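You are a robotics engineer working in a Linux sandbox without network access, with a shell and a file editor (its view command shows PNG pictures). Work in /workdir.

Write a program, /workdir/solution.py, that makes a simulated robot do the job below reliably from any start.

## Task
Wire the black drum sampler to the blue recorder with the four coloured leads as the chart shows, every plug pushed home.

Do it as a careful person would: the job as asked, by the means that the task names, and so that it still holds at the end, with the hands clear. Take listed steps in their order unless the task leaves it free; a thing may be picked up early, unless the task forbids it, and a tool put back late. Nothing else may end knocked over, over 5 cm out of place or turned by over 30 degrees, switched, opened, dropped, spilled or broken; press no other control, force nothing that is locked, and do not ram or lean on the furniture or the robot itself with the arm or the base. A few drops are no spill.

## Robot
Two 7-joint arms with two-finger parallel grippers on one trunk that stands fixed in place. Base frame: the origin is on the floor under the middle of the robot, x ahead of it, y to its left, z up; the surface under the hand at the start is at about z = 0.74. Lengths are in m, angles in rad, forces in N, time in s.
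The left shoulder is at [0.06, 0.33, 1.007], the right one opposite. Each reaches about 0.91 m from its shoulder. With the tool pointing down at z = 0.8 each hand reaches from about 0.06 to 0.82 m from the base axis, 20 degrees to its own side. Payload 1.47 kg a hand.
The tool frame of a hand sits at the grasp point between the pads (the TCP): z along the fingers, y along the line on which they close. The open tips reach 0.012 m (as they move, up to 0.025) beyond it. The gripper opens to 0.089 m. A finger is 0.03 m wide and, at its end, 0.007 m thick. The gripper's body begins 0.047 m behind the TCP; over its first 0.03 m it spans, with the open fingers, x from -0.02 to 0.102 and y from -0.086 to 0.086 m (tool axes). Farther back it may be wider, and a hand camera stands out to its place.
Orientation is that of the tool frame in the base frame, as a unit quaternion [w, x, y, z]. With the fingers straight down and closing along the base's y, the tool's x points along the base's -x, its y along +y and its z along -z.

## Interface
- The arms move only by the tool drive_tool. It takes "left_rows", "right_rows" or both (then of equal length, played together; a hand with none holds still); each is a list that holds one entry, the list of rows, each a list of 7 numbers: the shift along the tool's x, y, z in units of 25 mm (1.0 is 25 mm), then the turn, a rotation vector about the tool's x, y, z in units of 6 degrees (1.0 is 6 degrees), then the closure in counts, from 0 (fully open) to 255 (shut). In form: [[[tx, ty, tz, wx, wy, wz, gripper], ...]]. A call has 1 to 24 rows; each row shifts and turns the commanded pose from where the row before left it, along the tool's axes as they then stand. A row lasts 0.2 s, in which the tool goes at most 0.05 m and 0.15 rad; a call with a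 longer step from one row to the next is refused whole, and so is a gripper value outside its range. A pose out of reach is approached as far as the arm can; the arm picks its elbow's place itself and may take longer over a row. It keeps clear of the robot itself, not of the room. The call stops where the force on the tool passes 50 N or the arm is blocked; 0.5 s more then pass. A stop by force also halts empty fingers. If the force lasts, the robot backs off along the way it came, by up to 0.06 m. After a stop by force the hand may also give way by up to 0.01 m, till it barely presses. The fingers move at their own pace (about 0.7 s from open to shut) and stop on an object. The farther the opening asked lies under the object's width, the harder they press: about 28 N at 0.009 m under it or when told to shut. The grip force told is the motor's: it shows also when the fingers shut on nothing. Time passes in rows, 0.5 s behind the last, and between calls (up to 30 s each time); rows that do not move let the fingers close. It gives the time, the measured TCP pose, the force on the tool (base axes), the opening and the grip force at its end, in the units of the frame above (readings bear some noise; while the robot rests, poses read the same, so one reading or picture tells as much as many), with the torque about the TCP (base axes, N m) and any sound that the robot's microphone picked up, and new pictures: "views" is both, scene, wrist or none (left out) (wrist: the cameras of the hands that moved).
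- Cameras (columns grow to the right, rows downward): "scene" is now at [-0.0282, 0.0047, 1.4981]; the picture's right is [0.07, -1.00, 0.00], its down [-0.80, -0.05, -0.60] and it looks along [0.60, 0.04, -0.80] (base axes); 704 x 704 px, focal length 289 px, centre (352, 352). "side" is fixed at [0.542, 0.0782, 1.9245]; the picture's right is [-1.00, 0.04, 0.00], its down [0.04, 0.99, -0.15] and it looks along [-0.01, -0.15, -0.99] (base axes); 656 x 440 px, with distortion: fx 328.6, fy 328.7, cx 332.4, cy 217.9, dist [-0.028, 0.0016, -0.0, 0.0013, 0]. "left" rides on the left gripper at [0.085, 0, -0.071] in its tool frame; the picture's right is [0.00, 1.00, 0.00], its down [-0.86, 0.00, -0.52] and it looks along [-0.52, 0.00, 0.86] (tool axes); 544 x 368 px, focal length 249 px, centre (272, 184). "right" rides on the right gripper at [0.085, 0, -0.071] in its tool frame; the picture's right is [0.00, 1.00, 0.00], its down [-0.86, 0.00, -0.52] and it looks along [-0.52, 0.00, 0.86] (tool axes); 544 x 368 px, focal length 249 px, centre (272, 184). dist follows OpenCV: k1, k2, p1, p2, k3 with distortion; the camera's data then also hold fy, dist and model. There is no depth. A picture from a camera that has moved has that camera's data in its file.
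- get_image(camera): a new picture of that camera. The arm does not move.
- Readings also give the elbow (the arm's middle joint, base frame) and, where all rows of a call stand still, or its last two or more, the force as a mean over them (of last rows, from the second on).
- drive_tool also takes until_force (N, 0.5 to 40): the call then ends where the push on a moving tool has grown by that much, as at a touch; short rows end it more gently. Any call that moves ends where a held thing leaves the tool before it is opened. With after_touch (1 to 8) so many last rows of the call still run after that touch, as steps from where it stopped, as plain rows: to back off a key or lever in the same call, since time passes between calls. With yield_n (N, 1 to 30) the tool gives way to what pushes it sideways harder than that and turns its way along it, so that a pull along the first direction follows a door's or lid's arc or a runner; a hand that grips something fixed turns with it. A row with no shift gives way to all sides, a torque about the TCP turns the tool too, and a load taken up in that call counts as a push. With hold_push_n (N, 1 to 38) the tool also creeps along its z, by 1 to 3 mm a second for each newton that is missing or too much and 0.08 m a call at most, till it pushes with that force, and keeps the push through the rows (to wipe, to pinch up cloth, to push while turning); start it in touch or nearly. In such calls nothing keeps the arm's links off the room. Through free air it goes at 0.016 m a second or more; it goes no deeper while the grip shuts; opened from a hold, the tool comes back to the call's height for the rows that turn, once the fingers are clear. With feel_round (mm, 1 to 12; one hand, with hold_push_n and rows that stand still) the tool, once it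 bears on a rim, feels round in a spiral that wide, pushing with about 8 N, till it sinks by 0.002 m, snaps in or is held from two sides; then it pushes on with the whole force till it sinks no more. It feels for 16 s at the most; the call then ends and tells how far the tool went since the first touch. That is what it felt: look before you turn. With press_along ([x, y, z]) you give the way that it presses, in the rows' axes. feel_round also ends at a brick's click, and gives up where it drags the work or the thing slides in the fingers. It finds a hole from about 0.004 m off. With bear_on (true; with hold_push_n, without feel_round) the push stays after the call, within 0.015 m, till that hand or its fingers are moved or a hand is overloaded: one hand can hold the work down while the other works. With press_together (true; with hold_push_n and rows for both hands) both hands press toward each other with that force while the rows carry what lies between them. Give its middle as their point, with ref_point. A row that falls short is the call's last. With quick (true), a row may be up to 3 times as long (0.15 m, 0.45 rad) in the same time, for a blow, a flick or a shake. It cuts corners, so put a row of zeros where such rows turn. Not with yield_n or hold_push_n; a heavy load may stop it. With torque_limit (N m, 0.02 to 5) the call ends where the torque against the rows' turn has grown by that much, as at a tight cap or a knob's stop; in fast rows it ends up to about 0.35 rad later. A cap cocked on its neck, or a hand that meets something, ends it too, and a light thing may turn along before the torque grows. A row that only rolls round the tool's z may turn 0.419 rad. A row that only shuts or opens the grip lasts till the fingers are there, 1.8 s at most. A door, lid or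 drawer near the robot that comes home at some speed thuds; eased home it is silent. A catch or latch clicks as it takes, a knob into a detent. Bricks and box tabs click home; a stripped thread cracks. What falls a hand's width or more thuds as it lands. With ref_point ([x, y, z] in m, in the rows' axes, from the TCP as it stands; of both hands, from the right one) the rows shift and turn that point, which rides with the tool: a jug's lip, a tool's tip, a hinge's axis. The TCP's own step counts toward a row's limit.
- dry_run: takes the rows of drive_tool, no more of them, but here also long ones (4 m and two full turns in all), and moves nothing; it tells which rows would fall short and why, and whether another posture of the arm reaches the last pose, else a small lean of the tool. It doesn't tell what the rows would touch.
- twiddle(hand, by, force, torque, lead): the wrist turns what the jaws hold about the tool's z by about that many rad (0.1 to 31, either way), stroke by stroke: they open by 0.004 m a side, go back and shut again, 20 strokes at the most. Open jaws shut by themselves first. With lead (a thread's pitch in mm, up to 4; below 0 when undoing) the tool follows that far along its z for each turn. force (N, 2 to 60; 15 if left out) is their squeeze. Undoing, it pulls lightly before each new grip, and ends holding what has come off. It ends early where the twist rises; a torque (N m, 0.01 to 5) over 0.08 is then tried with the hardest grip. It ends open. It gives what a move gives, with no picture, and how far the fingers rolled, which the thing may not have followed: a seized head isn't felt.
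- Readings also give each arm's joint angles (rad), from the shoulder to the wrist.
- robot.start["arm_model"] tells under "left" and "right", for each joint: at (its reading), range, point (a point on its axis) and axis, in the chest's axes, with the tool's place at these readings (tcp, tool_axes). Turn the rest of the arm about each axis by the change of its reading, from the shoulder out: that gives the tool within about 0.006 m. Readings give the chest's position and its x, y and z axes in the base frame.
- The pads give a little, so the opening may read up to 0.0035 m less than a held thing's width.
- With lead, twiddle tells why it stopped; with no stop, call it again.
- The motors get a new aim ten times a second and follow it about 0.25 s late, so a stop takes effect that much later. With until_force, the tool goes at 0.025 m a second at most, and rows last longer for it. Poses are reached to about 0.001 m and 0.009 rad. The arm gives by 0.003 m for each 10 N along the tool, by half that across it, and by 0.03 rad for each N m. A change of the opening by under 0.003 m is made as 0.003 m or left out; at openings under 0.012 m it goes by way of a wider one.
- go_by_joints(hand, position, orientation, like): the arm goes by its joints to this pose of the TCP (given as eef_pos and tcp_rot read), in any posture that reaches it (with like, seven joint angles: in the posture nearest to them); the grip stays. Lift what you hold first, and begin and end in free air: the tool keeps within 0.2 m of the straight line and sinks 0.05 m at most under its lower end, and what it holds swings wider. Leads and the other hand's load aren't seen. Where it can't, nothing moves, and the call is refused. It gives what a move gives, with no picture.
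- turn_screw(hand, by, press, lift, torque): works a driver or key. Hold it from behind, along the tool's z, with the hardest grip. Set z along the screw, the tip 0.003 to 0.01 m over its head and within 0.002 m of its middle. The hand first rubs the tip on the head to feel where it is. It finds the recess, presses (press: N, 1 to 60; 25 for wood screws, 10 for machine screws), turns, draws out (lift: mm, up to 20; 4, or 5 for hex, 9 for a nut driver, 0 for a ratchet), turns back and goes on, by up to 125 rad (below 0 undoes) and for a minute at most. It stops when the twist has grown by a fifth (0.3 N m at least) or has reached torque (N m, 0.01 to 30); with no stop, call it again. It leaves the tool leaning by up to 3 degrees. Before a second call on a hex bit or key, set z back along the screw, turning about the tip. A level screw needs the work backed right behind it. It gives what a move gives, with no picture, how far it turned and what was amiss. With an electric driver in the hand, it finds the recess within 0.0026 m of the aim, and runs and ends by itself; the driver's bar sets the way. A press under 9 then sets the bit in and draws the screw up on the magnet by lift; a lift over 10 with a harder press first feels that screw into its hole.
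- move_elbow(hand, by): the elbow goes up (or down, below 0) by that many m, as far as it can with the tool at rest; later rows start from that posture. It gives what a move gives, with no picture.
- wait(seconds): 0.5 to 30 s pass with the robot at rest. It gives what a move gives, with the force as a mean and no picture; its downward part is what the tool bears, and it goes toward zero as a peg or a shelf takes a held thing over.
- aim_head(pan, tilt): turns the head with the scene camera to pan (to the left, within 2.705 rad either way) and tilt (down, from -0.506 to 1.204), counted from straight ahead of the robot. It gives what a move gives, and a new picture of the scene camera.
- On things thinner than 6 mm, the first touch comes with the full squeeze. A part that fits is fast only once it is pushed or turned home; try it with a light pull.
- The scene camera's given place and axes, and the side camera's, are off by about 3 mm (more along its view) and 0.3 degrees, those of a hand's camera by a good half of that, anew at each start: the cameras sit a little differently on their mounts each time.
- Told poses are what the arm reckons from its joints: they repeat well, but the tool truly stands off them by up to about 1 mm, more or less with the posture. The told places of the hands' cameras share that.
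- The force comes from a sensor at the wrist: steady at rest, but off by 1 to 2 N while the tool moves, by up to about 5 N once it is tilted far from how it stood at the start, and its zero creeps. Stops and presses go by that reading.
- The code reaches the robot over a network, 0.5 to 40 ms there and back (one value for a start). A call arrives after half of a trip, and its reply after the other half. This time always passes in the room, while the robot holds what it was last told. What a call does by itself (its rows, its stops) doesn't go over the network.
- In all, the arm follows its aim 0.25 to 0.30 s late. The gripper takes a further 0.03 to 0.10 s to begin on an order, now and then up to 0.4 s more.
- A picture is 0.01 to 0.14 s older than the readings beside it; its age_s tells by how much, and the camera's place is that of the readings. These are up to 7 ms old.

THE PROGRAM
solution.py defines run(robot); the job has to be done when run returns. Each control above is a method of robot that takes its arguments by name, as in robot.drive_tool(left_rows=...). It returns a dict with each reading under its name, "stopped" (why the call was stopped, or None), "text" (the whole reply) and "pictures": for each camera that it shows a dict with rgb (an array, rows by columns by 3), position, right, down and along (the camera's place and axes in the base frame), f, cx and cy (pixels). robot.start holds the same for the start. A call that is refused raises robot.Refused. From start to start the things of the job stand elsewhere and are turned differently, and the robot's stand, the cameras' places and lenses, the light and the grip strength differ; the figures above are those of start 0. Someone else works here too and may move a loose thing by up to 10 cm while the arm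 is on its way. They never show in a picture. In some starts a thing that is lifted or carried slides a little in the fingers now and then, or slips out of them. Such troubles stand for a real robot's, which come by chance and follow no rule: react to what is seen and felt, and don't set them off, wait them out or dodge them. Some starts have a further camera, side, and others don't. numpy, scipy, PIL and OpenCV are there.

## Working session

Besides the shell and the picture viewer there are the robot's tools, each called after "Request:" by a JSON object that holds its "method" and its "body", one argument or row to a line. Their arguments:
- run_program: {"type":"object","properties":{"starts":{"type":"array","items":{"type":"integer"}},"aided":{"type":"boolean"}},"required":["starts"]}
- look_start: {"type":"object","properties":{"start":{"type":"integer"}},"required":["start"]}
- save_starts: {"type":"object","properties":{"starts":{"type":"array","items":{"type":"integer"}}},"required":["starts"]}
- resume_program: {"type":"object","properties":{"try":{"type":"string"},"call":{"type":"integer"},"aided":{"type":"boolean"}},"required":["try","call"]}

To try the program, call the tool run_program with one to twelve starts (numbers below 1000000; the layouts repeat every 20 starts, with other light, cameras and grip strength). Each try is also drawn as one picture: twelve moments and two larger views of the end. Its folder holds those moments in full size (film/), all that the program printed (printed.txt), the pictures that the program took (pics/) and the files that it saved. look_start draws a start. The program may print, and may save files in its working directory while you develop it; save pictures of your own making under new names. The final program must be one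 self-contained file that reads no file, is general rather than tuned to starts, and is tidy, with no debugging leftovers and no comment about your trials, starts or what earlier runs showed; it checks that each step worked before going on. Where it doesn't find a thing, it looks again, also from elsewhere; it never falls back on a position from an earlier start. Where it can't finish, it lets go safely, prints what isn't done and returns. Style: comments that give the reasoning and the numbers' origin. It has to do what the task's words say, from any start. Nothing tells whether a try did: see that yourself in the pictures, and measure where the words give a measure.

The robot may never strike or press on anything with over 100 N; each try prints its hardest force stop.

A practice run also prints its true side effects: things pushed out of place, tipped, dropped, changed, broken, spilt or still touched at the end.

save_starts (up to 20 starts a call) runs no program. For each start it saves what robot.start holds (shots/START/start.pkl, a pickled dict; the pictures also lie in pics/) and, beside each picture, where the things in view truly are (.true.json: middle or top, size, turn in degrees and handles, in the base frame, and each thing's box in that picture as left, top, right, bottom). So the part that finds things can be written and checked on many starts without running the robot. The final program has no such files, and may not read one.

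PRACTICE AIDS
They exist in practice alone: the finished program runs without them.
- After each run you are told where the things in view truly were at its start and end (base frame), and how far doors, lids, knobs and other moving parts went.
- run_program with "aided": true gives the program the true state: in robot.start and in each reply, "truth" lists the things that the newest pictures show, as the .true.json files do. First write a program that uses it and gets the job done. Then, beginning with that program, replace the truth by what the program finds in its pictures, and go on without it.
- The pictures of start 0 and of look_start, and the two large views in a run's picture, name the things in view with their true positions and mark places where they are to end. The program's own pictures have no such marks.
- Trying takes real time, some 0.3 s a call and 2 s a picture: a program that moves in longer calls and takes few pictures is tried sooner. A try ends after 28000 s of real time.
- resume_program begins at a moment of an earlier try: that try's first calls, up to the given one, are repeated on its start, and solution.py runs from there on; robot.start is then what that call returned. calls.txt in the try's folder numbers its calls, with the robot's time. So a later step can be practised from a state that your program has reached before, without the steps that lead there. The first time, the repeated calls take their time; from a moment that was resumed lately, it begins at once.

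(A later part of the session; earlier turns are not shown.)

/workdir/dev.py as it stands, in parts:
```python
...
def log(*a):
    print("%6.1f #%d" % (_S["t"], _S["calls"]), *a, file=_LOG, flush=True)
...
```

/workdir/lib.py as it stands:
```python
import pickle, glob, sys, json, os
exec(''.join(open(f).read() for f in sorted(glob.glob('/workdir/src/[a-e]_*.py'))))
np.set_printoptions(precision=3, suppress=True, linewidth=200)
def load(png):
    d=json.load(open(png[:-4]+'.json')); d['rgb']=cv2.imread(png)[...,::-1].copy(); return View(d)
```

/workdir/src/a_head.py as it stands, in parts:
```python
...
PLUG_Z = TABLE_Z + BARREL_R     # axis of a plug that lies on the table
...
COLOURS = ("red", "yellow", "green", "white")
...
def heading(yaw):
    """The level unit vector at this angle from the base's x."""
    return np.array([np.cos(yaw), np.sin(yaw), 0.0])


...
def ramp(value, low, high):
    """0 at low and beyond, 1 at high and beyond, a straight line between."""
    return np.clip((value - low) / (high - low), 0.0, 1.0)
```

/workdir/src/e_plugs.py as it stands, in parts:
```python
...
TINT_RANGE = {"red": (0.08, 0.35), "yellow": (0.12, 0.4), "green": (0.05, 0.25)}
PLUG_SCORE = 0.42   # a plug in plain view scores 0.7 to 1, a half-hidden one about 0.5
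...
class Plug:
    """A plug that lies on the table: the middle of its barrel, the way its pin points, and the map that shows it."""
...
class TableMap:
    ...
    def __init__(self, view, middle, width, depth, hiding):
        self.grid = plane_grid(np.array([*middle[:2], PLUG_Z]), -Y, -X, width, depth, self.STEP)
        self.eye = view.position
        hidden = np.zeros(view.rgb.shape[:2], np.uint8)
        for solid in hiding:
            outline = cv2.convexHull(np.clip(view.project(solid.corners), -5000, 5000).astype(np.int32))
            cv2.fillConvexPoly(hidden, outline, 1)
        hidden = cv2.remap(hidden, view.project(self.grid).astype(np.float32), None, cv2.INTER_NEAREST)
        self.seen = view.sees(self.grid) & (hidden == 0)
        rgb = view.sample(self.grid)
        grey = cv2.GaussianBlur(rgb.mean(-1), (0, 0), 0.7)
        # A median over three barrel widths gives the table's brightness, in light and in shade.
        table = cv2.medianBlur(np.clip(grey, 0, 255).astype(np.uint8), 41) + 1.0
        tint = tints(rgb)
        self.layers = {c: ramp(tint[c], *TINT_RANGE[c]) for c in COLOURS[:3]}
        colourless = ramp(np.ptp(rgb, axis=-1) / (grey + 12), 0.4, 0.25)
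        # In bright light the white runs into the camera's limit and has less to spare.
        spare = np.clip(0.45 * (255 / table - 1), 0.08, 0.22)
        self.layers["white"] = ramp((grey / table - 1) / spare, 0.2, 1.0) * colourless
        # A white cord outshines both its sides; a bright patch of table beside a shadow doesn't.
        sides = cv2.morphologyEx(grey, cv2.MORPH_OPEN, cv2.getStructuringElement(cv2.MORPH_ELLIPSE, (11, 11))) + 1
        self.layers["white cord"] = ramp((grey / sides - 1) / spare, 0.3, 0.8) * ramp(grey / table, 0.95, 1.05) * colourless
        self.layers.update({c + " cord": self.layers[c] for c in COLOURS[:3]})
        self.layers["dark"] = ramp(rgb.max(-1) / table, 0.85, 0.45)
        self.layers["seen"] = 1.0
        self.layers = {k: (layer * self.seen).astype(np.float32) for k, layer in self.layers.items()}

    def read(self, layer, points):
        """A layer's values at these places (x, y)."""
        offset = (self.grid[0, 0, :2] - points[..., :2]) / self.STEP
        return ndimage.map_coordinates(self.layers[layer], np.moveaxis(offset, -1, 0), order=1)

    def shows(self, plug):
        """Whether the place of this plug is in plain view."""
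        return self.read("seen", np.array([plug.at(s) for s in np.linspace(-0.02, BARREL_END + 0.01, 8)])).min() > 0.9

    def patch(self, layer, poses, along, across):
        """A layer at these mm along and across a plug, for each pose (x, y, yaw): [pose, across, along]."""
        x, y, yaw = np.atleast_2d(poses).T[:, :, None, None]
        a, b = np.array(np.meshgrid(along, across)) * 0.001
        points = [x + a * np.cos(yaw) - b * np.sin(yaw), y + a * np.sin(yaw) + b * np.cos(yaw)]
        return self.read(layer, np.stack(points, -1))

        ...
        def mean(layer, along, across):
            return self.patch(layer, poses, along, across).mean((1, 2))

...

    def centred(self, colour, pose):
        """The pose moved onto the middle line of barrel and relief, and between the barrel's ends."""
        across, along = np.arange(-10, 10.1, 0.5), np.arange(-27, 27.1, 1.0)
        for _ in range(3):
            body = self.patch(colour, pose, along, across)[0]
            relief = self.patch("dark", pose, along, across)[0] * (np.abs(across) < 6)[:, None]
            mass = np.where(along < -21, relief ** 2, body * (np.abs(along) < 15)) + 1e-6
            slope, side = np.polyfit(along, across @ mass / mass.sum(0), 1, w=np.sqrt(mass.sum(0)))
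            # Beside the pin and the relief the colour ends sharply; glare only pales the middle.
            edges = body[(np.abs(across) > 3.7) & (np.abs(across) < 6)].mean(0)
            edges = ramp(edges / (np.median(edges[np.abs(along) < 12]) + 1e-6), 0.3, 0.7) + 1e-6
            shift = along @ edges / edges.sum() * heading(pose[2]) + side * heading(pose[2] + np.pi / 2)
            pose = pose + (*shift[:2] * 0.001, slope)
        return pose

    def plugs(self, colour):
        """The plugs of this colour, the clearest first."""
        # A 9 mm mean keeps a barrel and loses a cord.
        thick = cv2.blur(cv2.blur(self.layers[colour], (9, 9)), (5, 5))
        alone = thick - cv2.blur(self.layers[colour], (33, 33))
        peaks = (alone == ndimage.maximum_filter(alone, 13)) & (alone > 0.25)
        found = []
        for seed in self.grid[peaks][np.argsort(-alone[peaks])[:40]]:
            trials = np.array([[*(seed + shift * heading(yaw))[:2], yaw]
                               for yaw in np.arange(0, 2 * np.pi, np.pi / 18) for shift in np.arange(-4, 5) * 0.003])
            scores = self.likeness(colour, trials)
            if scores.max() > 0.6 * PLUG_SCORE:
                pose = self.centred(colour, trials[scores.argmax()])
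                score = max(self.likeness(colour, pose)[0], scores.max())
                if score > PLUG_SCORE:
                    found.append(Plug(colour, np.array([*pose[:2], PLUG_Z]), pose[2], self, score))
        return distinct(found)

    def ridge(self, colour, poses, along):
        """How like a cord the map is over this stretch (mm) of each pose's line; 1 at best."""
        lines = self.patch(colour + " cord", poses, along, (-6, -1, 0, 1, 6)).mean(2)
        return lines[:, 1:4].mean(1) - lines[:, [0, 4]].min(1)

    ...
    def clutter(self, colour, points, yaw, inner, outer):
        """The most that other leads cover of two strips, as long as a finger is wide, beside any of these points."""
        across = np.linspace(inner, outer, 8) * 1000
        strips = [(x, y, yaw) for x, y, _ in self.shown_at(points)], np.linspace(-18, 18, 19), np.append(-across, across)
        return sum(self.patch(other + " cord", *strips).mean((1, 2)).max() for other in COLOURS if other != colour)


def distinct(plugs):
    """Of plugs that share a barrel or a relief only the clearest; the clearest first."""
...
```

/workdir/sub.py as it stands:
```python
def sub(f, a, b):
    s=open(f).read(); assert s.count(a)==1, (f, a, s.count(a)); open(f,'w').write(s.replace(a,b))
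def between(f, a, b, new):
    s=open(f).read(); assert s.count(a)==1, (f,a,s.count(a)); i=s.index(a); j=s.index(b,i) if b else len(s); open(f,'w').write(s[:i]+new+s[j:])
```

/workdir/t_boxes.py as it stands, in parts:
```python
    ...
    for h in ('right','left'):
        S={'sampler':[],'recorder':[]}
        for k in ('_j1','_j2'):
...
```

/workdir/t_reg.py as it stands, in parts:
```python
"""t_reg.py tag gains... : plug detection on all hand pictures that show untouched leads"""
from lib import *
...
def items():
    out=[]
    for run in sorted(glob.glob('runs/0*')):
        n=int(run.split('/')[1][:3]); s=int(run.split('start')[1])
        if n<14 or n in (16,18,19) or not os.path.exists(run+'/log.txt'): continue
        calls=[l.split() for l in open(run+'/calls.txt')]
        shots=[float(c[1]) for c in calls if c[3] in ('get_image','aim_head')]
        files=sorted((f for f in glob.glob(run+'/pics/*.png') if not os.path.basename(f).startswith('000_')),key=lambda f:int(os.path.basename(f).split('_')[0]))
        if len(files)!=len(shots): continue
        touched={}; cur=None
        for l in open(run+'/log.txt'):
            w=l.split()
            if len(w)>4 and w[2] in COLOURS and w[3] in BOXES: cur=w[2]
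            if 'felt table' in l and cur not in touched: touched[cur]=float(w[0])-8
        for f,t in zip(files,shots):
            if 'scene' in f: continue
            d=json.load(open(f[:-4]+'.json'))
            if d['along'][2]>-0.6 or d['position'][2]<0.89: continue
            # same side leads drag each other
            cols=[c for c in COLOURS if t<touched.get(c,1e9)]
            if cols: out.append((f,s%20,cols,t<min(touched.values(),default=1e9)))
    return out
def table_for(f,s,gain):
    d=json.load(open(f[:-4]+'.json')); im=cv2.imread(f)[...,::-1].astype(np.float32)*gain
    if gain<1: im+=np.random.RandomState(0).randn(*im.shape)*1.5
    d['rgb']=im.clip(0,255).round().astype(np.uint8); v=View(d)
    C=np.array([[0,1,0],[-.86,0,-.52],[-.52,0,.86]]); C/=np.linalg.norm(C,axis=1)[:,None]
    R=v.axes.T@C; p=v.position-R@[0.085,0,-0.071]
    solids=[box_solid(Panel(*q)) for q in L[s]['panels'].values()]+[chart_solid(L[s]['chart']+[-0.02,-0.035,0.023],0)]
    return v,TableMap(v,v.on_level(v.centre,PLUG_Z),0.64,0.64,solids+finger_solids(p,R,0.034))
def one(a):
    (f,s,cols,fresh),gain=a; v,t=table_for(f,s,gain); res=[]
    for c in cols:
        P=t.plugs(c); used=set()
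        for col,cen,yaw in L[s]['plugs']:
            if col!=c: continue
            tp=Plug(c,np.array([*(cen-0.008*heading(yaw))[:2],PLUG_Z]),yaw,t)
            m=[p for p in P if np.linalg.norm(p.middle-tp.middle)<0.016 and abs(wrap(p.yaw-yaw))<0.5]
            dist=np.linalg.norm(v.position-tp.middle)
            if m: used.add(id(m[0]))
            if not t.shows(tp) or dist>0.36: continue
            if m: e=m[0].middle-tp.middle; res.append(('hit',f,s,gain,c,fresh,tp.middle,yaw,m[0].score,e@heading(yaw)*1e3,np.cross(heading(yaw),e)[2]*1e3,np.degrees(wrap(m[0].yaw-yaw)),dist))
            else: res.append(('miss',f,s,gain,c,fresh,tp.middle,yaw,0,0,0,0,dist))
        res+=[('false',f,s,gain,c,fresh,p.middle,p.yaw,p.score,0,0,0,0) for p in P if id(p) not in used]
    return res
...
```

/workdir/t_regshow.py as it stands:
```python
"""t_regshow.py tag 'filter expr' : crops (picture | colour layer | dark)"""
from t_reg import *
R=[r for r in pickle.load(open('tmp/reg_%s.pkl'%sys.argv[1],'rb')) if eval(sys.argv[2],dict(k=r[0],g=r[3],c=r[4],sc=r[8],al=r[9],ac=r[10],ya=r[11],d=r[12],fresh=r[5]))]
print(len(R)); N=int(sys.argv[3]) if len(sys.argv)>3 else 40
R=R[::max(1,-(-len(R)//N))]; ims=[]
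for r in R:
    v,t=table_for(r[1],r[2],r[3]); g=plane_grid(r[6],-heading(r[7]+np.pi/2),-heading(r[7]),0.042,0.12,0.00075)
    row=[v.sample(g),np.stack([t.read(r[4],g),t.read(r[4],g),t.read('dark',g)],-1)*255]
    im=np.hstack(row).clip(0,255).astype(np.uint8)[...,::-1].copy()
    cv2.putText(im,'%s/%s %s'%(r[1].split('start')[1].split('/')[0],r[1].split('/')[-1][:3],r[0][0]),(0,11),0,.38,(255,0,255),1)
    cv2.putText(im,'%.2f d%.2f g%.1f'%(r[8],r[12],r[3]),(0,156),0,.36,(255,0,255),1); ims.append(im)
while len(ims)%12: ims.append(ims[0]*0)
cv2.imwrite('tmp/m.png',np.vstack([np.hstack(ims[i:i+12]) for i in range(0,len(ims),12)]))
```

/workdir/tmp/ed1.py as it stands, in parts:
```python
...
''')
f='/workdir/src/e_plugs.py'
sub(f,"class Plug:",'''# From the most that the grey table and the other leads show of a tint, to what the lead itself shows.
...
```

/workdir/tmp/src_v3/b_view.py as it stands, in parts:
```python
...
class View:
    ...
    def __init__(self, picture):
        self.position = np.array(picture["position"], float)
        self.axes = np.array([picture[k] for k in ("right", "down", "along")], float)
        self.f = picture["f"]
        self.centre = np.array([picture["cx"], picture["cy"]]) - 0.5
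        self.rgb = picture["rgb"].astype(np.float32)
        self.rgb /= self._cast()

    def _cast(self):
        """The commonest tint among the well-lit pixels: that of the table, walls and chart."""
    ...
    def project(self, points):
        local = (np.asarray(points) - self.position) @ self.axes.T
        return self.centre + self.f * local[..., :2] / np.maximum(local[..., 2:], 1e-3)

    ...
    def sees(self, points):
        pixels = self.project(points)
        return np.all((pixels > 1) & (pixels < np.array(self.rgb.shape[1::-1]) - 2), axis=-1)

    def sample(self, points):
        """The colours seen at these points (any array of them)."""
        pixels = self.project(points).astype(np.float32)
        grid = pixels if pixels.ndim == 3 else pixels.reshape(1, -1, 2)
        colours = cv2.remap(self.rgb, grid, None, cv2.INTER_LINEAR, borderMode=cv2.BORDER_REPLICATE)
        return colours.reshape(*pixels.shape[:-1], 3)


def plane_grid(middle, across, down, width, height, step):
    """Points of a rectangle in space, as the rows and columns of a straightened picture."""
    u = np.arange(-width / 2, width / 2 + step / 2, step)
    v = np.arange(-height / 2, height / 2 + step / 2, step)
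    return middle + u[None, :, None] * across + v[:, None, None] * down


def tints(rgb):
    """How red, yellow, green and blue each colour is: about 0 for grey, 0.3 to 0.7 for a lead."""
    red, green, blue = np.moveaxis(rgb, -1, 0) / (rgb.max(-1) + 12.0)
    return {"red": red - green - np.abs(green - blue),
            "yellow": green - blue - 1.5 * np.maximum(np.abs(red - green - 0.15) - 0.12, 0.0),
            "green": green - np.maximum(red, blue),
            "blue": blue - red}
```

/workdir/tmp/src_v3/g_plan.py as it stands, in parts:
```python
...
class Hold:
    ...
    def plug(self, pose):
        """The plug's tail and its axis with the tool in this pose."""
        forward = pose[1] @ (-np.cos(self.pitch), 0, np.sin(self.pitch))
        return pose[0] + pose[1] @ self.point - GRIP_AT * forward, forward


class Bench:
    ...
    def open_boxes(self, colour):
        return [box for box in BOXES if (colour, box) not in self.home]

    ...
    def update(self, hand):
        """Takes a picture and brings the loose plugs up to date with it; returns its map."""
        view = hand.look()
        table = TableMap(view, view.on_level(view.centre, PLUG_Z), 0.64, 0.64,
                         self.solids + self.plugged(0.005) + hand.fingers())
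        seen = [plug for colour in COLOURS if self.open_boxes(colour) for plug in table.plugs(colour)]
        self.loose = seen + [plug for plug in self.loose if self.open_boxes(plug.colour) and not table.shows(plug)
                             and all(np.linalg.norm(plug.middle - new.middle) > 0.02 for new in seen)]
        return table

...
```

Request:
{"method": "run_program", "body": {
  "starts": [1001,1032,1045,1029,1055,1038,1020,1009],
  "aided": true
}}

```text
start 1001: the program ran to its end; ended at 70 s after 61 calls; force stops 0; side effects: none; picture: runs/024_start1001/film.png
truly, at the start (base frame, m): red lead middle [0.562, 0.445, 0.743]; red plug middle [0.709, 0.438, 0.747], turned -104.0 degrees; red plug middle [0.696, 0.384, 0.747], turned -104.0 degrees; yellow lead middle [0.586, -0.217, 0.743]; yellow plug middle [0.732, -0.234, 0.747], turned -107.0 degrees; yellow plug middle [0.716, -0.287, 0.747], turned -107.0 degrees; green lead middle [0.515, 0.208, 0.743]; green plug middle [0.645, 0.277, 0.747], turned -73.0 degrees; green plug middle [0.662, 0.223, 0.747], turned -73.0 degrees; white lead middle [0.67, -0.337, 0.743]; white plug middle [0.812, -0.376, 0.747], turned -116.0 degrees; white plug middle [0.787, -0.426, 0.747], turned -116.0 degrees; black pickup middle [0.516, -0.66, 0.755], turned -90.0 degrees; gold pickup middle [0.516, -0.75, 0.755], turned -90.0 degrees; pickup ring middle [0.626, -0.66, 0.744], turned -90.0 degrees; pickup ring middle [0.626, -0.75, 0.744], turned -90.0 degrees
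truly, at the end (base frame, m): red lead middle [0.562, 0.445, 0.743]; red plug middle [0.709, 0.438, 0.747], turned -104.0 degrees; red plug middle [0.696, 0.384, 0.747], turned -104.0 degrees; yellow lead middle [0.586, -0.217, 0.743]; yellow plug middle [0.732, -0.234, 0.747], turned -107.0 degrees; yellow plug middle [0.716, -0.287, 0.747], turned -107.0 degrees; green lead middle [0.515, 0.208, 0.743]; green plug middle [0.645, 0.277, 0.747], turned -73.0 degrees; green plug middle [0.662, 0.223, 0.747], turned -73.0 degrees; white lead middle [0.67, -0.337, 0.743]; white plug middle [0.812, -0.376, 0.747], turned -116.0 degrees; white plug middle [0.787, -0.426, 0.747], turned -116.0 degrees; black pickup middle [0.516, -0.66, 0.755], turned -90.0 degrees; gold pickup middle [0.516, -0.75, 0.755], turned -90.0 degrees; wiring chart middle [0.874, 0.11, 0.873], turned -91.0 degrees; pickup ring middle [0.626, -0.66, 0.744], turned -90.0 degrees

start 1032: the program ran to its end; ended at 95 s after 75 calls; force stops 0; side effects: none; picture: runs/024_start1032/film.png
truly, at the start (base frame, m): red lead middle [0.623, 0.512, 0.742]; red plug middle [0.767, 0.479, 0.747], turned -114.0 degrees; red plug middle [0.744, 0.428, 0.747], turned -114.0 degrees; yellow lead middle [0.695, -0.167, 0.743]; yellow plug middle [0.845, -0.172, 0.747], turned -115.0 degrees; yellow plug middle [0.822, -0.223, 0.747], turned -115.0 degrees; green lead middle [0.552, 0.396, 0.743]; green plug middle [0.693, 0.353, 0.747], turned -118.0 degrees; green plug middle [0.667, 0.303, 0.747], turned -118.0 degrees; white lead middle [0.631, -0.317, 0.743]; white plug middle [0.777, -0.296, 0.747], turned -93.0 degrees; white plug middle [0.774, -0.352, 0.747],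 turned -93.0 degrees; gold pickup middle [0.566, -0.7, 0.755], turned -90.0 degrees; black pickup middle [0.566, -0.61, 0.755], turned -90.0 degrees; pickup ring middle [0.676, -0.7, 0.744], turned -90.0 degrees; pickup ring middle [0.676, -0.61, 0.744], turned -90.0 degrees
truly, at the end (base frame, m): red lead middle [0.623, 0.512, 0.742]; red plug middle [0.767, 0.479, 0.747], turned -114.0 degrees; red plug middle [0.744, 0.428, 0.747], turned -114.0 degrees; yellow lead middle [0.695, -0.167, 0.743]; yellow plug middle [0.845, -0.172, 0.747], turned -115.0 degrees; yellow plug middle [0.822, -0.223, 0.747], turned -115.0 degrees; green lead middle [0.552, 0.396, 0.743]; green plug middle [0.693, 0.353, 0.747], turned -118.0 degrees; green plug middle [0.667, 0.303, 0.747], turned -118.0 degrees; white lead middle [0.631, -0.317, 0.743]; white plug middle [0.777, -0.296, 0.747], turned -93.0 degrees; white plug middle [0.774, -0.352, 0.747], turned -93.0 degrees; black pickup middle [0.566, -0.61, 0.755], turned -90.0 degrees; wiring chart middle [0.929, 0.2, 0.873], turned -91.0 degrees; gold pickup middle [0.566, -0.7, 0.755], turned -90.0 degrees; pickup ring middle [0.676, -0.61, 0.744], turned -90.0 degrees

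start 1045: the program ran to its end; ended at 75 s after 70 calls; force stops 0; side effects: none; picture: runs/024_start1045/film.png
truly, at the start (base frame, m): red lead middle [0.535, 0.355, 0.743]; red plug middle [0.666, 0.422, 0.747], turned -74.0 degrees; red plug middle [0.682, 0.368, 0.747], turned -74.0 degrees; yellow lead middle [0.465, -0.303, 0.744]; yellow plug middle [0.604, -0.242, 0.747], turned -76.0 degrees; yellow plug middle [0.607, -0.299, 0.747], turned -75.0 degrees; green lead middle [0.361, 0.278, 0.743]; green plug middle [0.502, 0.319, 0.747], turned -81.0 degrees; green plug middle [0.508, 0.261, 0.747], turned -86.0 degrees; white lead middle [0.396, -0.378, 0.743]; white plug middle [0.534, -0.36, 0.747], turned -97.0 degrees; white plug middle [0.546, -0.412, 0.747], turned -95.0 degrees
truly, at the end (base frame, m): red lead middle [0.535, 0.355, 0.743]; red plug middle [0.666, 0.422, 0.747], turned -74.0 degrees; red plug middle [0.682, 0.368, 0.747], turned -74.0 degrees; yellow lead middle [0.465, -0.303, 0.744]; yellow plug middle [0.604, -0.242, 0.747], turned -76.0 degrees; yellow plug middle [0.607, -0.299, 0.747], turned -75.0 degrees; green lead middle [0.361, 0.278, 0.743]; green plug middle [0.502, 0.319, 0.747], turned -81.0 degrees; green plug middle [0.508, 0.261, 0.747], turned -86.0 degrees; white lead middle [0.396, -0.378, 0.743]; white plug middle [0.534, -0.36, 0.747], turned -97.0 degrees; white plug middle [0.546, -0.412, 0.747], turned -95.0 degrees; black pickup middle [0.416, -0.66, 0.755], turned -90.0 degrees; wiring chart middle [0.773, 0.107, 0.873], turned -91.0 degrees; pickup ring middle [0.526, -0.66, 0.744], turned -90.0 degrees; gold pickup middle [0.416, -0.75, 0.755], turned -90.0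 degrees
truly, parts that move: second window handle turns from 0 (shut) to 90 (open) degrees: 0 at the start, 0 to 0 on the way, 0 at the end

start 1029: the program ran to its end; ended at 77 s after 70 calls; force stops 0; side effects: none; picture: runs/024_start1029/film.png
truly, at the start (base frame, m): red lead middle [0.58, 0.457, 0.743]; red plug middle [0.722, 0.496, 0.747], turned -85.0 degrees; red plug middle [0.727, 0.44, 0.747], turned -85.0 degrees; yellow lead middle [0.379, -0.12, 0.742]; yellow plug middle [0.52, -0.081, 0.747], turned -85.0 degrees; yellow plug middle [0.525, -0.136, 0.747], turned -85.0 degrees; green lead middle [0.449, 0.375, 0.743]; green plug middle [0.591, 0.338, 0.747], turned -115.0 degrees; green plug middle [0.568, 0.288, 0.747], turned -115.0 degrees; white lead middle [0.453, -0.396, 0.743]; white plug middle [0.586, -0.333, 0.747], turned -75.0 degrees; white plug middle [0.6, -0.387, 0.747], turned -75.0 degrees; wiring chart middle [0.823, 0.193, 0.873], turned -91.0 degrees
truly, at the end (base frame, m): red lead middle [0.58, 0.457, 0.743]; red plug middle [0.722, 0.496, 0.747], turned -85.0 degrees; red plug middle [0.727, 0.44, 0.747], turned -85.0 degrees; yellow lead middle [0.379, -0.12, 0.742]; yellow plug middle [0.52, -0.081, 0.747], turned -85.0 degrees; yellow plug middle [0.525, -0.136, 0.747], turned -85.0 degrees; green lead middle [0.449, 0.375, 0.743]; green plug middle [0.591, 0.338, 0.747], turned -115.0 degrees; green plug middle [0.568, 0.288, 0.747], turned -115.0 degrees; white lead middle [0.453, -0.396, 0.743]; white plug middle [0.586, -0.333, 0.747], turned -75.0 degrees; white plug middle [0.6, -0.387, 0.747], turned -75.0 degrees; black pickup middle [0.466, -0.61, 0.755], turned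 -90.0 degrees; wiring chart middle [0.823, 0.193, 0.873], turned -91.0 degrees; gold pickup middle [0.466, -0.7, 0.755], turned -90.0 degrees; pickup ring middle [0.576, -0.61, 0.744], turned -90.0 degrees

start 1055: the program ran to its end; ended at 73 s after 67 calls; force stops 0; side effects: none; picture: runs/024_start1055/film.png
truly, at the start (base frame, m): red lead middle [0.35, 0.43, 0.743]; red plug middle [0.492, 0.467, 0.747], turned -86.0 degrees; red plug middle [0.496, 0.411, 0.747], turned -86.0 degrees; yellow lead middle [0.287, -0.125, 0.742]; yellow plug middle [0.432, -0.102, 0.747], turned -92.0 degrees; yellow plug middle [0.43, -0.157, 0.747], turned -92.0 degrees; green lead middle [0.338, 0.258, 0.743]; green plug middle [0.469, 0.325, 0.747], turned -74.0 degrees; green plug middle [0.485, 0.272, 0.747], turned -74.0 degrees; white lead middle [0.503, -0.238, 0.743]; white plug middle [0.648, -0.264, 0.747], turned -111.0 degrees; white plug middle [0.628, -0.316, 0.747], turned -111.0 degrees; wiring chart middle [0.724, 0.1, 0.873], turned -87.0 degrees
truly, at the end (base frame, m): red lead middle [0.35, 0.43, 0.743]; red plug middle [0.492, 0.467, 0.747], turned -86.0 degrees; red plug middle [0.496, 0.411, 0.747], turned -86.0 degrees; yellow lead middle [0.287, -0.125, 0.742]; yellow plug middle [0.432, -0.102, 0.747], turned -92.0 degrees; yellow plug middle [0.43, -0.157, 0.747], turned -92.0 degrees; green lead middle [0.338, 0.258, 0.743]; green plug middle [0.469, 0.325, 0.747], turned -74.0 degrees; green plug middle [0.485, 0.272, 0.747], turned -74.0 degrees; white lead middle [0.503, -0.238, 0.743]; white plug middle [0.648, -0.264, 0.747], turned -111.0 degrees; white plug middle [0.628, -0.316, 0.747],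 turned -111.0 degrees; black pickup middle [0.366, -0.61, 0.755], turned -90.0 degrees; pickup ring middle [0.476, -0.61, 0.744], turned -90.0 degrees; gold pickup middle [0.366, -0.7, 0.755], turned -90.0 degrees; pickup ring middle [0.476, -0.7, 0.744], turned -90.0 degrees
truly, parts that move: second window handle turns from 0 (shut) to 90 (open) degrees: 0 at the start, 0 to 0 on the way, 0 at the end

start 1038: the program ran to its end; ended at 73 s after 61 calls; force stops 0; side effects: none; picture: runs/024_start1038/film.png
truly, at the start (base frame, m): red lead middle [0.66, 0.383, 0.743]; red plug middle [0.789, 0.452, 0.747], turned -73.0 degrees; red plug middle [0.806, 0.399, 0.747], turned -73.0 degrees; yellow lead middle [0.591, -0.321, 0.743]; yellow plug middle [0.724, -0.258, 0.747], turned -76.0 degrees; yellow plug middle [0.738, -0.313, 0.747], turned -76.0 degrees; green lead middle [0.446, 0.323, 0.742]; green plug middle [0.592, 0.317, 0.747], turned -104.0 degrees; green plug middle [0.583, 0.268, 0.747], turned -101.0 degrees; white lead middle [0.671, -0.506, 0.743]; white plug middle [0.773, -0.399, 0.747], turned -54.0 degrees; white plug middle [0.805, -0.445, 0.747], turned -54.0 degrees; black pickup middle [0.516, -0.66, 0.755], turned -90.0 degrees; gold pickup middle [0.516, -0.75, 0.755], turned -90.0 degrees; pickup ring middle [0.626, -0.66, 0.744], turned -90.0 degrees
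truly, at the end (base frame, m): red lead middle [0.66, 0.383, 0.743]; red plug middle [0.789, 0.452, 0.747], turned -73.0 degrees; red plug middle [0.806, 0.399, 0.747], turned -73.0 degrees; yellow lead middle [0.591, -0.321, 0.743]; yellow plug middle [0.724, -0.258, 0.747], turned -76.0 degrees; yellow plug middle [0.738, -0.313, 0.747], turned -76.0 degrees; green lead middle [0.446, 0.323, 0.742]; green plug middle [0.592, 0.317, 0.747], turned -104.0 degrees; green plug middle [0.583, 0.268, 0.747], turned -101.0 degrees; white lead middle [0.671, -0.506, 0.743]; white plug middle [0.773, -0.399, 0.747], turned -54.0 degrees; white plug middle [0.805, -0.445, 0.747], turned -54.0 degrees; black pickup middle [0.516, -0.66, 0.755], turned -90.0 degrees; wiring chart middle [0.879, 0.125, 0.873], turned -89.0 degrees; gold pickup middle [0.516, -0.75, 0.755], turned -90.0 degrees; pickup ring middle [0.626, -0.66, 0.744], turned -90.0 degrees

start 1020: the program ran to its end; ended at 78 s after 70 calls; force stops 0; side effects: none; picture: runs/024_start1020/film.png
truly, at the start (base frame, m): red lead middle [0.407, 0.349, 0.743]; red plug middle [0.52, 0.443, 0.747], turned -61.0 degrees; red plug middle [0.547, 0.394, 0.747], turned -61.0 degrees; yellow lead middle [0.619, -0.226, 0.743]; yellow plug middle [0.767, -0.251, 0.747], turned -126.0 degrees; yellow plug middle [0.735, -0.296, 0.747], turned -126.0 degrees; green lead middle [0.478, 0.213, 0.743]; green plug middle [0.605, 0.289, 0.747], turned -70.0 degrees; green plug middle [0.624, 0.237, 0.747], turned -70.0 degrees; white lead middle [0.573, -0.373, 0.743]; white plug middle [0.72, -0.386, 0.747], turned -106.0 degrees; white plug middle [0.705, -0.44, 0.747], turned -106.0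 degrees; black pickup middle [0.466, -0.66, 0.755], turned -90.0 degrees; gold pickup middle [0.466, -0.75, 0.755], turned -90.0 degrees; pickup ring middle [0.576, -0.66, 0.744], turned -90.0 degrees; pickup ring middle [0.576, -0.75, 0.744], turned -90.0 degrees
truly, at the end (base frame, m): red lead middle [0.407, 0.349, 0.743]; red plug middle [0.52, 0.443, 0.747], turned -61.0 degrees; red plug middle [0.547, 0.394, 0.747], turned -61.0 degrees; yellow lead middle [0.619, -0.226, 0.743]; yellow plug middle [0.767, -0.251, 0.747], turned -126.0 degrees; yellow plug middle [0.735, -0.296, 0.747], turned -126.0 degrees; green lead middle [0.478, 0.213, 0.743]; green plug middle [0.605, 0.289, 0.747], turned -70.0 degrees; green plug middle [0.624, 0.237, 0.747], turned -70.0 degrees; white lead middle [0.573, -0.373, 0.743]; white plug middle [0.72, -0.386, 0.747], turned -106.0 degrees; white plug middle [0.705, -0.44, 0.747], turned -106.0 degrees; black pickup middle [0.466, -0.66, 0.755], turned -90.0 degrees; gold pickup middle [0.466, -0.75, 0.755], turned -90.0 degrees; pickup ring middle [0.576, -0.66, 0.744], turned -90.0 degrees; pickup ring middle [0.576, -0.75, 0.744], turned -90.0 degrees

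start 1009: the program ran to its end; ended at 77 s after 70 calls; force stops 0; side effects: none; picture: runs/024_start1009/film.png
truly, at the start (base frame, m): red lead middle [0.581, 0.457, 0.743]; red plug middle [0.722, 0.496, 0.747], turned -86.0 degrees; red plug middle [0.727, 0.44, 0.747], turned -86.0 degrees; yellow lead middle [0.379, -0.12, 0.742]; yellow plug middle [0.52, -0.081, 0.747], turned -86.0 degrees; yellow plug middle [0.525, -0.136, 0.747], turned -86.0 degrees; green lead middle [0.449, 0.375, 0.743]; green plug middle [0.592, 0.338, 0.747], turned -115.0 degrees; green plug middle [0.568, 0.288, 0.747], turned -115.0 degrees; white lead middle [0.453, -0.396, 0.743]; white plug middle [0.586, -0.333, 0.747], turned -75.0 degrees; white plug middle [0.6, -0.387, 0.747], turned -75.0 degrees
truly, at the end (base frame, m): red lead middle [0.581, 0.457, 0.743]; red plug middle [0.722, 0.496, 0.747], turned -86.0 degrees; red plug middle [0.727, 0.44, 0.747], turned -86.0 degrees; yellow lead middle [0.379, -0.12, 0.742]; yellow plug middle [0.52, -0.081, 0.747], turned -86.0 degrees; yellow plug middle [0.525, -0.136, 0.747], turned -86.0 degrees; green lead middle [0.449, 0.375, 0.743]; green plug middle [0.592, 0.338, 0.747], turned -115.0 degrees; green plug middle [0.568, 0.288, 0.747], turned -115.0 degrees; white lead middle [0.453, -0.396, 0.743]; white plug middle [0.586, -0.333, 0.747], turned -75.0 degrees; white plug middle [0.6, -0.387, 0.747], turned -75.0 degrees; black pickup middle [0.466, -0.61, 0.755], turned -90.0 degrees; wiring chart middle [0.823, 0.193, 0.873], turned -91.0 degrees; gold pickup middle [0.466, -0.7, 0.755], turned -90.0 degrees; pickup ring middle [0.576, -0.61, 0.744], turned -90.0 degrees
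```

```bash
cd /workdir && grep -E "known|wiring" runs/024_*/log.txt | sed -e "s/'sampler': //g; s/'recorder': //g" | cut -c9-140; python3 - <<'EOF'
from sub import *
sub('t_reg.py',"if d['along'][2]>-0.6 or d['position'][2]<0.89: continue","if (d['along'][2]>-0.74 and t<known) or d['position'][2]<0.89: continue")
sub('t_reg.py',"touched={}; cur=None","touched={}; cur=None; known=min([float(l.split()[0]) for l in open(run+'/log.txt') if ' known ' in l]+[1e9])")
sub('t_reg.py',"or dist>0.36","or dist>0.4")
EOF
FRESH=1 OMP_NUM_THREADS=1 python3 t_reg.py base 1 && python3 t_regshow.py base 'k!="hit" or sc<0.6 or abs(al)>4.5' 60
```

```text
_start1001/log.txt:  32.2 #22 wiring {'red': {0, 2}, 'yellow': {1, 0}, 'green': {2, 3}, 'white': {3, 1}}
_start1001/log.txt:  48.7 #38 known [2, 2, 2, 2]
_start1009/log.txt:  30.7 #22 wiring {'red': {0, 2}, 'yellow': {1, 0}, 'green': {2, 3}, 'white': {3, 1}}
_start1009/log.txt:  48.1 #38 known [2, 2, 2, 2]
_start1020/log.txt:  31.7 #22 wiring {'red': {0, 2}, 'yellow': {1, 0}, 'green': {2, 3}, 'white': {3, 1}}
_start1020/log.txt:  48.6 #38 known [2, 2, 2, 2]
_start1029/log.txt:  31.9 #22 wiring {'red': {0, 2}, 'yellow': {1, 0}, 'green': {2, 3}, 'white': {3, 1}}
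_start1029/log.txt:  49.0 #38 known [2, 2, 2, 2]
_start1032/log.txt:  36.4 #22 wiring {'red': {0, 2}, 'yellow': {1, 0}, 'green': {2, 3}, 'white': {3, 1}}
_start1032/log.txt:  54.7 #38 known [2, 2, 2, 0]
_start1038/log.txt:  32.6 #22 wiring {'red': {0, 2}, 'yellow': {1, 0}, 'green': {2, 3}, 'white': {3, 1}}
_start1038/log.txt:  49.7 #38 known [2, 2, 2, 2]
_start1045/log.txt:  31.2 #22 wiring {'red': {0, 2}, 'yellow': {1, 0}, 'green': {2, 3}, 'white': {3, 1}}
_start1045/log.txt:  48.7 #38 known [2, 2, 2, 2]
_start1055/log.txt:  30.7 #22 wiring {'red': {0, 2}, 'yellow': {1, 0}, 'green': {2, 3}, 'white': {3, 1}}
_start1055/log.txt:  48.9 #38 known [2, 2, 2, 2]
228 pictures
gain 1.0 red    hit 125 miss 2 (fresh 2) false 1 (1) score p5 0.63 | along p90 3.2 >4: 5 | across p90 3.3 >3.5: 10 | yaw p90 2.3 >6: 0
gain 1.0 yellow hit 110 miss 14 (fresh 14) false 0 (0) score p5 0.68 | along p90 2.5 >4: 1 | across p90 3.0 >3.5: 10 | yaw p90 1.9 >6: 0
gain 1.0 green  hit 129 miss 0 (fresh 0) false 0 (0) score p5 0.78 | along p90 2.9 >4: 8 | across p90 2.3 >3.5: 0 | yaw p90 1.8 >6: 0
gain 1.0 white  hit 128 miss 14 (fresh 14) false 7 (7) score p5 0.62 | along p90 3.6 >4: 10 | across p90 3.1 >3.5: 9 | yaw p90 3.9 >6: 1
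63
```

View /workdir/tmp/m.png

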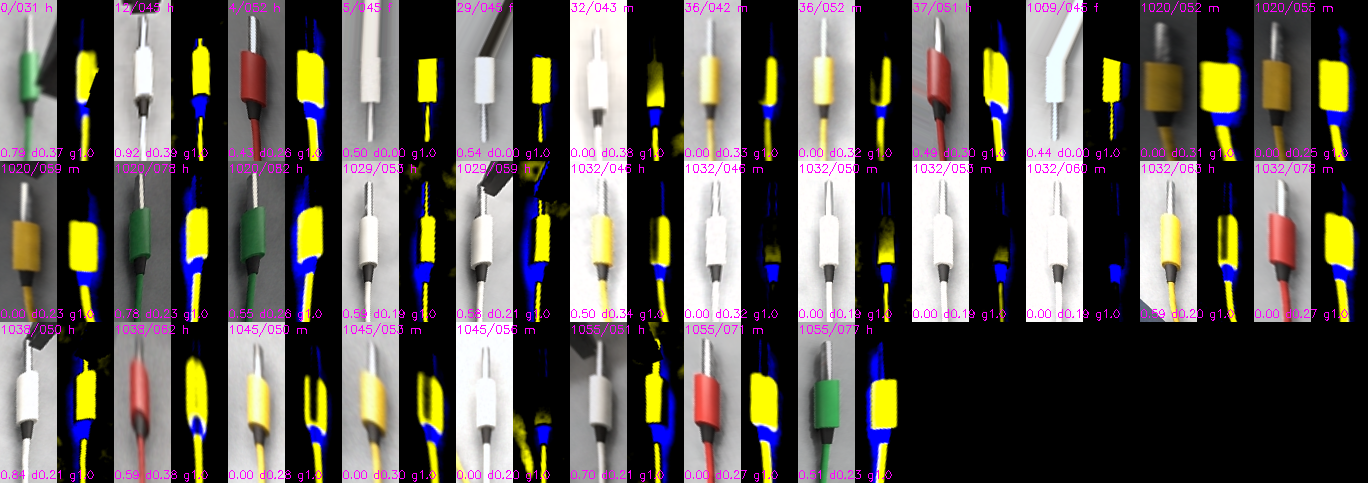

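```bash
cd /workdir && cat > tmp/t1.py <<'EOF'
import sys; sys.path.insert(0,'.')
from t_reg import *
R=[r for r in pickle.load(open('tmp/reg_base.pkl','rb')) if r[4]=='white' and r[0]=='miss']
ims=[]
for r in R[:14]:
    v,t=table_for(r[1],r[2],r[3]); g=plane_grid(r[6],-heading(r[7]+np.pi/2),-heading(r[7]),0.048,0.13,0.0005)
    rgb=v.sample(g); grey=rgb.mean(-1)
    a=np.repeat(((grey-190)*255/65)[...,None],3,2)
    im=np.vstack([rgb,a]).clip(0,255).astype(np.uint8)[...,::-1].copy()
    cv2.putText(im,'%s/%s'%(r[1].split('start')[1].split('/')[0],r[1].split('/')[-1][:3]),(0,11),0,.38,(255,0,255),1); ims.append(im)
    print(r[1][-22:-10], grey[115:145,8:90:4].mean(0).round().astype(int))
cv2.imwrite('tmp/m.png',np.hstack(ims))
EOF
python3 tmp/t1.py
```

```text
t32/pics/043 [255 251 242 235 230 221 240 255 256 256 256 256 256 256 225 229 236 243 243 246 247]
020/pics/065 [ 94  84  71  59  61  97 117 135 150 161 170 178 183 188 191 192 182 135 118 120 121]
032/pics/043 [255 255 255 255 254 245 240 230 250 255 254 255 255 254 254 233 227 232 244 254 254]
032/pics/046 [255 255 255 254 254 243 238 225 255 255 254 254 254 255 255 227 216 223 236 244 252]
032/pics/046 [255 254 254 252 243 220 210 194 252 255 254 253 254 254 254 240 227 236 245 248 252]
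032/pics/050 [254 254 254 254 254 254 247 239 254 255 255 254 255 254 253 175 176 195 212 228 238]
032/pics/050 [254 253 253 251 244 228 208 192 255 254 255 254 255 254 254 196 207 222 230 239 242]
032/pics/053 [255 255 255 255 255 254 255 254 255 255 254 255 255 255 254 230 157 178 203 223 236]
032/pics/053 [254 255 254 254 254 249 240 228 255 254 254 255 255 255 255 176 197 219 234 244 249]
032/pics/056 [254 254 253 250 243 235 219 210 255 255 255 254 254 255 254 189 196 213 225 233 239]
032/pics/060 [255 254 254 254 255 254 255 249 255 254 255 255 255 254 255 204 202 219 239 253 255]
032/pics/060 [255 255 255 255 255 248 224 204 255 254 255 255 255 254 254 223 236 251 255 255 255]
045/pics/050 [250 251 250 246 240 230 220 231 254 254 254 254 255 254 238 219 228 232 238 241 242]
045/pics/056 [255 254 254 252 247 238 231 242 254 254 254 254 254 254 252 222 231 237 245 249 252]
```

View /workdir/tmp/m.png

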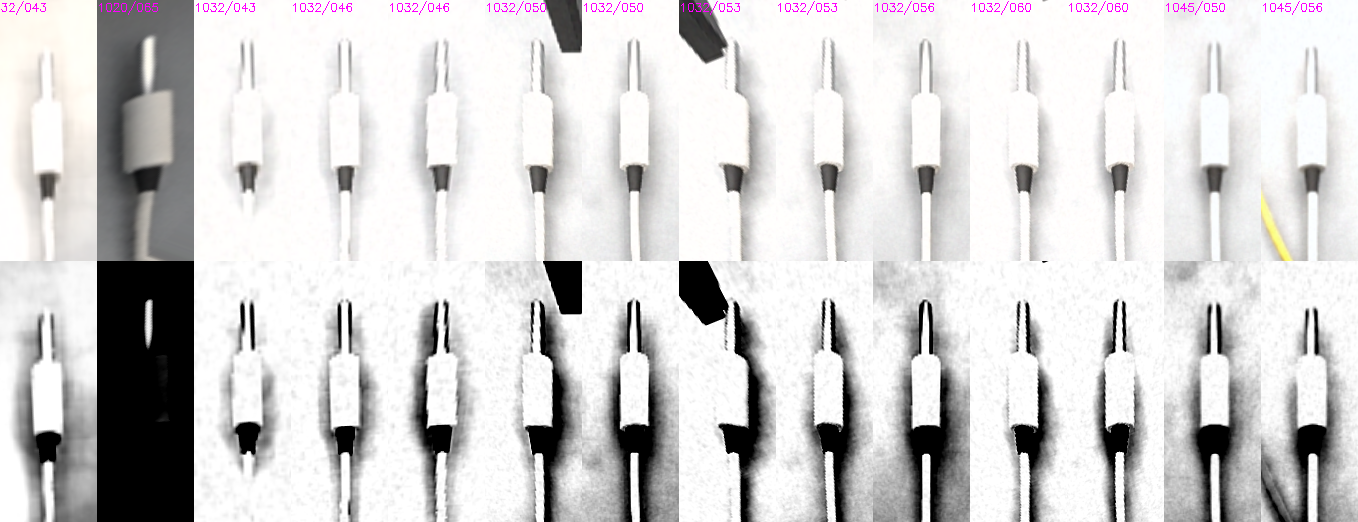

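```bash
cd /workdir && cat > tmp/ed2.py <<'EOF'
import sys; sys.path.insert(0,'/workdir')
from sub import *
f='/workdir/src/b_view.py'
sub(f,"""        self.rgb /= self._cast()
""","""        burnt = self.rgb >= 250
        self.rgb /= self._cast()
        # A channel at the camera's limit is truly at least as bright as the others.
        self.rgb = np.where(burnt, self.rgb.max(-1, keepdims=True), self.rgb)
        self.burnt = ramp(picture["rgb"].min(-1).astype(np.float32), 242, 250)
""")
sub(f,'''    def sample(self, points):
        """The colours seen at these points (any array of them)."""
        pixels = self.project(points).astype(np.float32)
        grid = pixels if pixels.ndim == 3 else pixels.reshape(1, -1, 2)
        colours = cv2.remap(self.rgb, grid, None, cv2.INTER_LINEAR, borderMode=cv2.BORDER_REPLICATE)
        return colours.reshape(*pixels.shape[:-1], 3)
''','''    def sample(self, points, image=None):
        """The colours seen at these points (any array of them), or the values of a like image there."""
        image = self.rgb if image is None else image
        pixels = self.project(points).astype(np.float32)
        grid = pixels if pixels.ndim == 3 else pixels.reshape(1, -1, 2)
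        values = cv2.remap(image, grid, None, cv2.INTER_LINEAR, borderMode=cv2.BORDER_REPLICATE)
        return values.reshape(pixels.shape[:-1] + image.shape[2:])
''')
sub(f,"np.abs(red - green - 0.15) - 0.12, 0.0)","np.abs(red - green - 0.135) - 0.135, 0.0)")
sub(f,"def tints(rgb):",'''def disc(size):
    return cv2.getStructuringElement(cv2.MORPH_ELLIPSE, (size, size))


def tints(rgb):''')
f='/workdir/src/e_plugs.py'
between(f,"        hidden = np.zeros(view.rgb","    def read(self",'''        hidden = np.zeros(view.rgb.shape[:2], np.uint8)
        for solid in hiding:
            outline = cv2.convexHull(np.clip(view.project(solid.corners), -5000, 5000).astype(np.int32))
            cv2.fillConvexPoly(hidden, outline, 1)
        seen = view.sees(self.grid) & (view.sample(self.grid, hidden) == 0)
        rgb = view.sample(self.grid)
        # A median over three barrel widths gives the table's colour, in light and in shade.
        table = cv2.medianBlur(np.clip(rgb, 0, 255).astype(np.uint8), 41) + np.float32(1)
        layers = {**self._coloured(rgb, table), **self._white(rgb, table.mean(-1), view.sample(self.grid, view.burnt)),
                  "dark": ramp(rgb.max(-1) / table.mean(-1), 0.85, 0.45), "seen": 1.0}
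        self.layers = {name: (layer * seen).astype(np.float32) for name, layer in layers.items()}

    @staticmethod
    def _coloured(rgb, table):
        tint, table_tint, layers = tints(rgb), tints(table), {}
        glare = ramp(rgb.max(-1) / np.minimum(table.max(-1), 225), 1.0, 1.1)
        for colour, span in TINT_RANGE.items():
            plain = layers[colour + " cord"] = ramp(tint[colour], *span)
            # Glare pales up to 9 mm of a barrel's width, and may leave a white streak in it.
            pale = ramp(tint[colour] - table_tint[colour], 0.02, 0.07) * cv2.dilate(plain, disc(19))
            layers[colour] = np.maximum(plain, glare * cv2.morphologyEx(np.maximum(plain, pale), cv2.MORPH_CLOSE, disc(9)))
        return layers

    @staticmethod
    def _white(rgb, table, burnt):
        grey = cv2.GaussianBlur(rgb.mean(-1), (0, 0), 0.7)
        colourless = ramp(np.ptp(rgb, axis=-1) / (grey + 12), 0.4, 0.25)
        # In bright light the white runs into the camera's limit and has less to spare.  Where the
        # table is burnt out as well, only its shadow sets a barrel off.
        spare = np.clip(0.45 * (255 / table - 1), 0.08, 0.22)
        white = np.maximum(ramp((grey / table - 1) / spare, 0.2, 1.0), burnt)
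        # A white cord outshines both its sides; a bright patch of table beside a shadow doesn't.
        sides = cv2.morphologyEx(grey, cv2.MORPH_OPEN, disc(11)) + 1
        cord = ramp((grey / sides - 1) / spare, 0.3, 0.8) * np.maximum(ramp(grey / table, 0.95, 1.05), burnt)
        return {"white": white * colourless, "white cord": cord * colourless}

''')
between(f,"    def patch(self","    def centred(",'''    def patch(self, layer, poses, along, across, rounded=True):
        """A layer at these mm along and across each pose (x, y, yaw): [pose, across, along].

        A rounded thing looks the wider the more it is seen from its side, and the patch widens with it.
        """
        x, y, yaw = np.atleast_2d(poses).T[:, :, None, None]
        a, b = np.array(np.meshgrid(along, across)) * 0.001
        if rounded:
            aside = (self.eye[1] - y) * np.cos(yaw) - (self.eye[0] - x) * np.sin(yaw)
            b = b * np.hypot(1, aside / (self.eye[2] - PLUG_Z))
        points = [x + a * np.cos(yaw) - b * np.sin(yaw), y + a * np.sin(yaw) + b * np.cos(yaw)]
        return self.read(layer, np.stack(points, -1))

    def likeness(self, colour, poses):
        """How like a plug the map is with the barrel's middle at each pose; 1 at best."""
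        def mean(layer, along, across):
            return self.patch(layer, poses, along, across).mean((1, 2))

        # The colour ends at the barrel's flanks and corners.  The clearer side counts most, since the
        # lead's other plug, or burnt-out table, may lie against the other.
        beyond = np.sort([mean(colour, np.linspace(-14, 14, 5), (9 * side, 11 * side))
                          + 0.5 * mean(colour, (-25, -22, 22, 25), (6 * side,)) for side in (-1, 1)], axis=0)
        barrel = mean(colour, np.linspace(-16, 16, 9), (-5, -4, 0, 4, 5)) - 0.8 * beyond[0] - 0.2 * beyond[1]
        relief = mean("dark", (-27, -24.5, -22), (-1.5, 0, 1.5)) - 0.7 * mean("dark", (-27, -24), (-8, 8))
        cord = self.patch(colour, poses, (-38, -42, -46), np.linspace(-8, 8, 11)).max(1).mean(1)
        return ramp(barrel, 0.2, 1.0) * np.sqrt(ramp(relief, 0.1, 1.0)) * (0.7 + 0.3 * cord)

''')
sub(f,'''        return sum(self.patch(other + " cord", *strips).mean((1, 2)).max() for other in COLOURS if other != colour)''',
'''        return sum(self.patch(other + " cord", *strips, rounded=False).mean((1, 2)).max()
                   for other in COLOURS if other != colour)''')
sub(f,'''    def plugs(self, colour):
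        """The plugs of this colour, the clearest first."""
''','''    def plugs(self):
        """The plugs that show, the clearest first."""
        return distinct(plug for colour in COLOURS for plug in self._candidates(colour))

    def _candidates(self, colour):
''')
between(f,"        found = []\n","    def ridge(",'''        for seed in self.grid[peaks][np.argsort(-alone[peaks])[:40]]:
            trials = np.array([[*(seed + shift * heading(yaw))[:2], yaw]
                               for yaw in np.arange(0, 2 * np.pi, np.pi / 18) for shift in np.arange(-4, 5) * 0.003])
            scores = self.likeness(colour, trials)
            if scores.max() > 0.6 * PLUG_SCORE:
                pose = self.centred(colour, trials[scores.argmax()])
                score = max(self.likeness(colour, pose)[0], scores.max())
                if score > PLUG_SCORE:
                    yield Plug(colour, np.array([*pose[:2], PLUG_Z]), pose[2], self, score)

''')
sub(f,'''        peaks = (alone == ndimage.maximum_filter(alone, 13)) & (alone > 0.25)
''','''        by_relief = cv2.dilate(self.layers["dark"], np.ones((65, 65))) > 0.6
        peaks = (alone == ndimage.maximum_filter(alone, 13)) & (alone > 0.2) & by_relief
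''')
f='/workdir/src/g_plan.py'
sub(f,"[plug for colour in COLOURS if self.open_boxes(colour) for plug in table.plugs(colour)]","[plug for plug in table.plugs() if self.open_boxes(plug.colour)]")
sub('/workdir/t_reg.py',"res=[]\n    for c in cols:\n        P=t.plugs(c);","res=[]; A=t.plugs()\n    for c in cols:\n        P=[p for p in A if p.colour==c];")
EOF
python3 tmp/ed2.py && time FRESH=1 OMP_NUM_THREADS=1 python3 t_reg.py v2 1 && python3 t_regshow.py v2 'k!="hit" or sc<0.6 or abs(al)>5 or abs(ac)>4.3 or abs(ya)>5' 60
```

```text
228 pictures
gain 1.0 red    hit 127 miss 0 (fresh 0) false 2 (2) score p5 0.83 | along p90 3.3 >4: 7 | across p90 3.6 >3.5: 15 | yaw p90 2.9 >6: 0
gain 1.0 yellow hit 124 miss 0 (fresh 0) false 0 (0) score p5 0.88 | along p90 2.7 >4: 2 | across p90 2.8 >3.5: 5 | yaw p90 3.0 >6: 0
gain 1.0 green  hit 129 miss 0 (fresh 0) false 0 (0) score p5 0.92 | along p90 2.9 >4: 8 | across p90 2.3 >3.5: 1 | yaw p90 2.3 >6: 0
gain 1.0 white  hit 141 miss 1 (fresh 1) false 3 (3) score p5 0.58 | along p90 3.6 >4: 11 | across p90 3.1 >3.5: 10 | yaw p90 4.8 >6: 5
43
real	1m16.660s
user	2m20.030s
sys	0m8.829s
```

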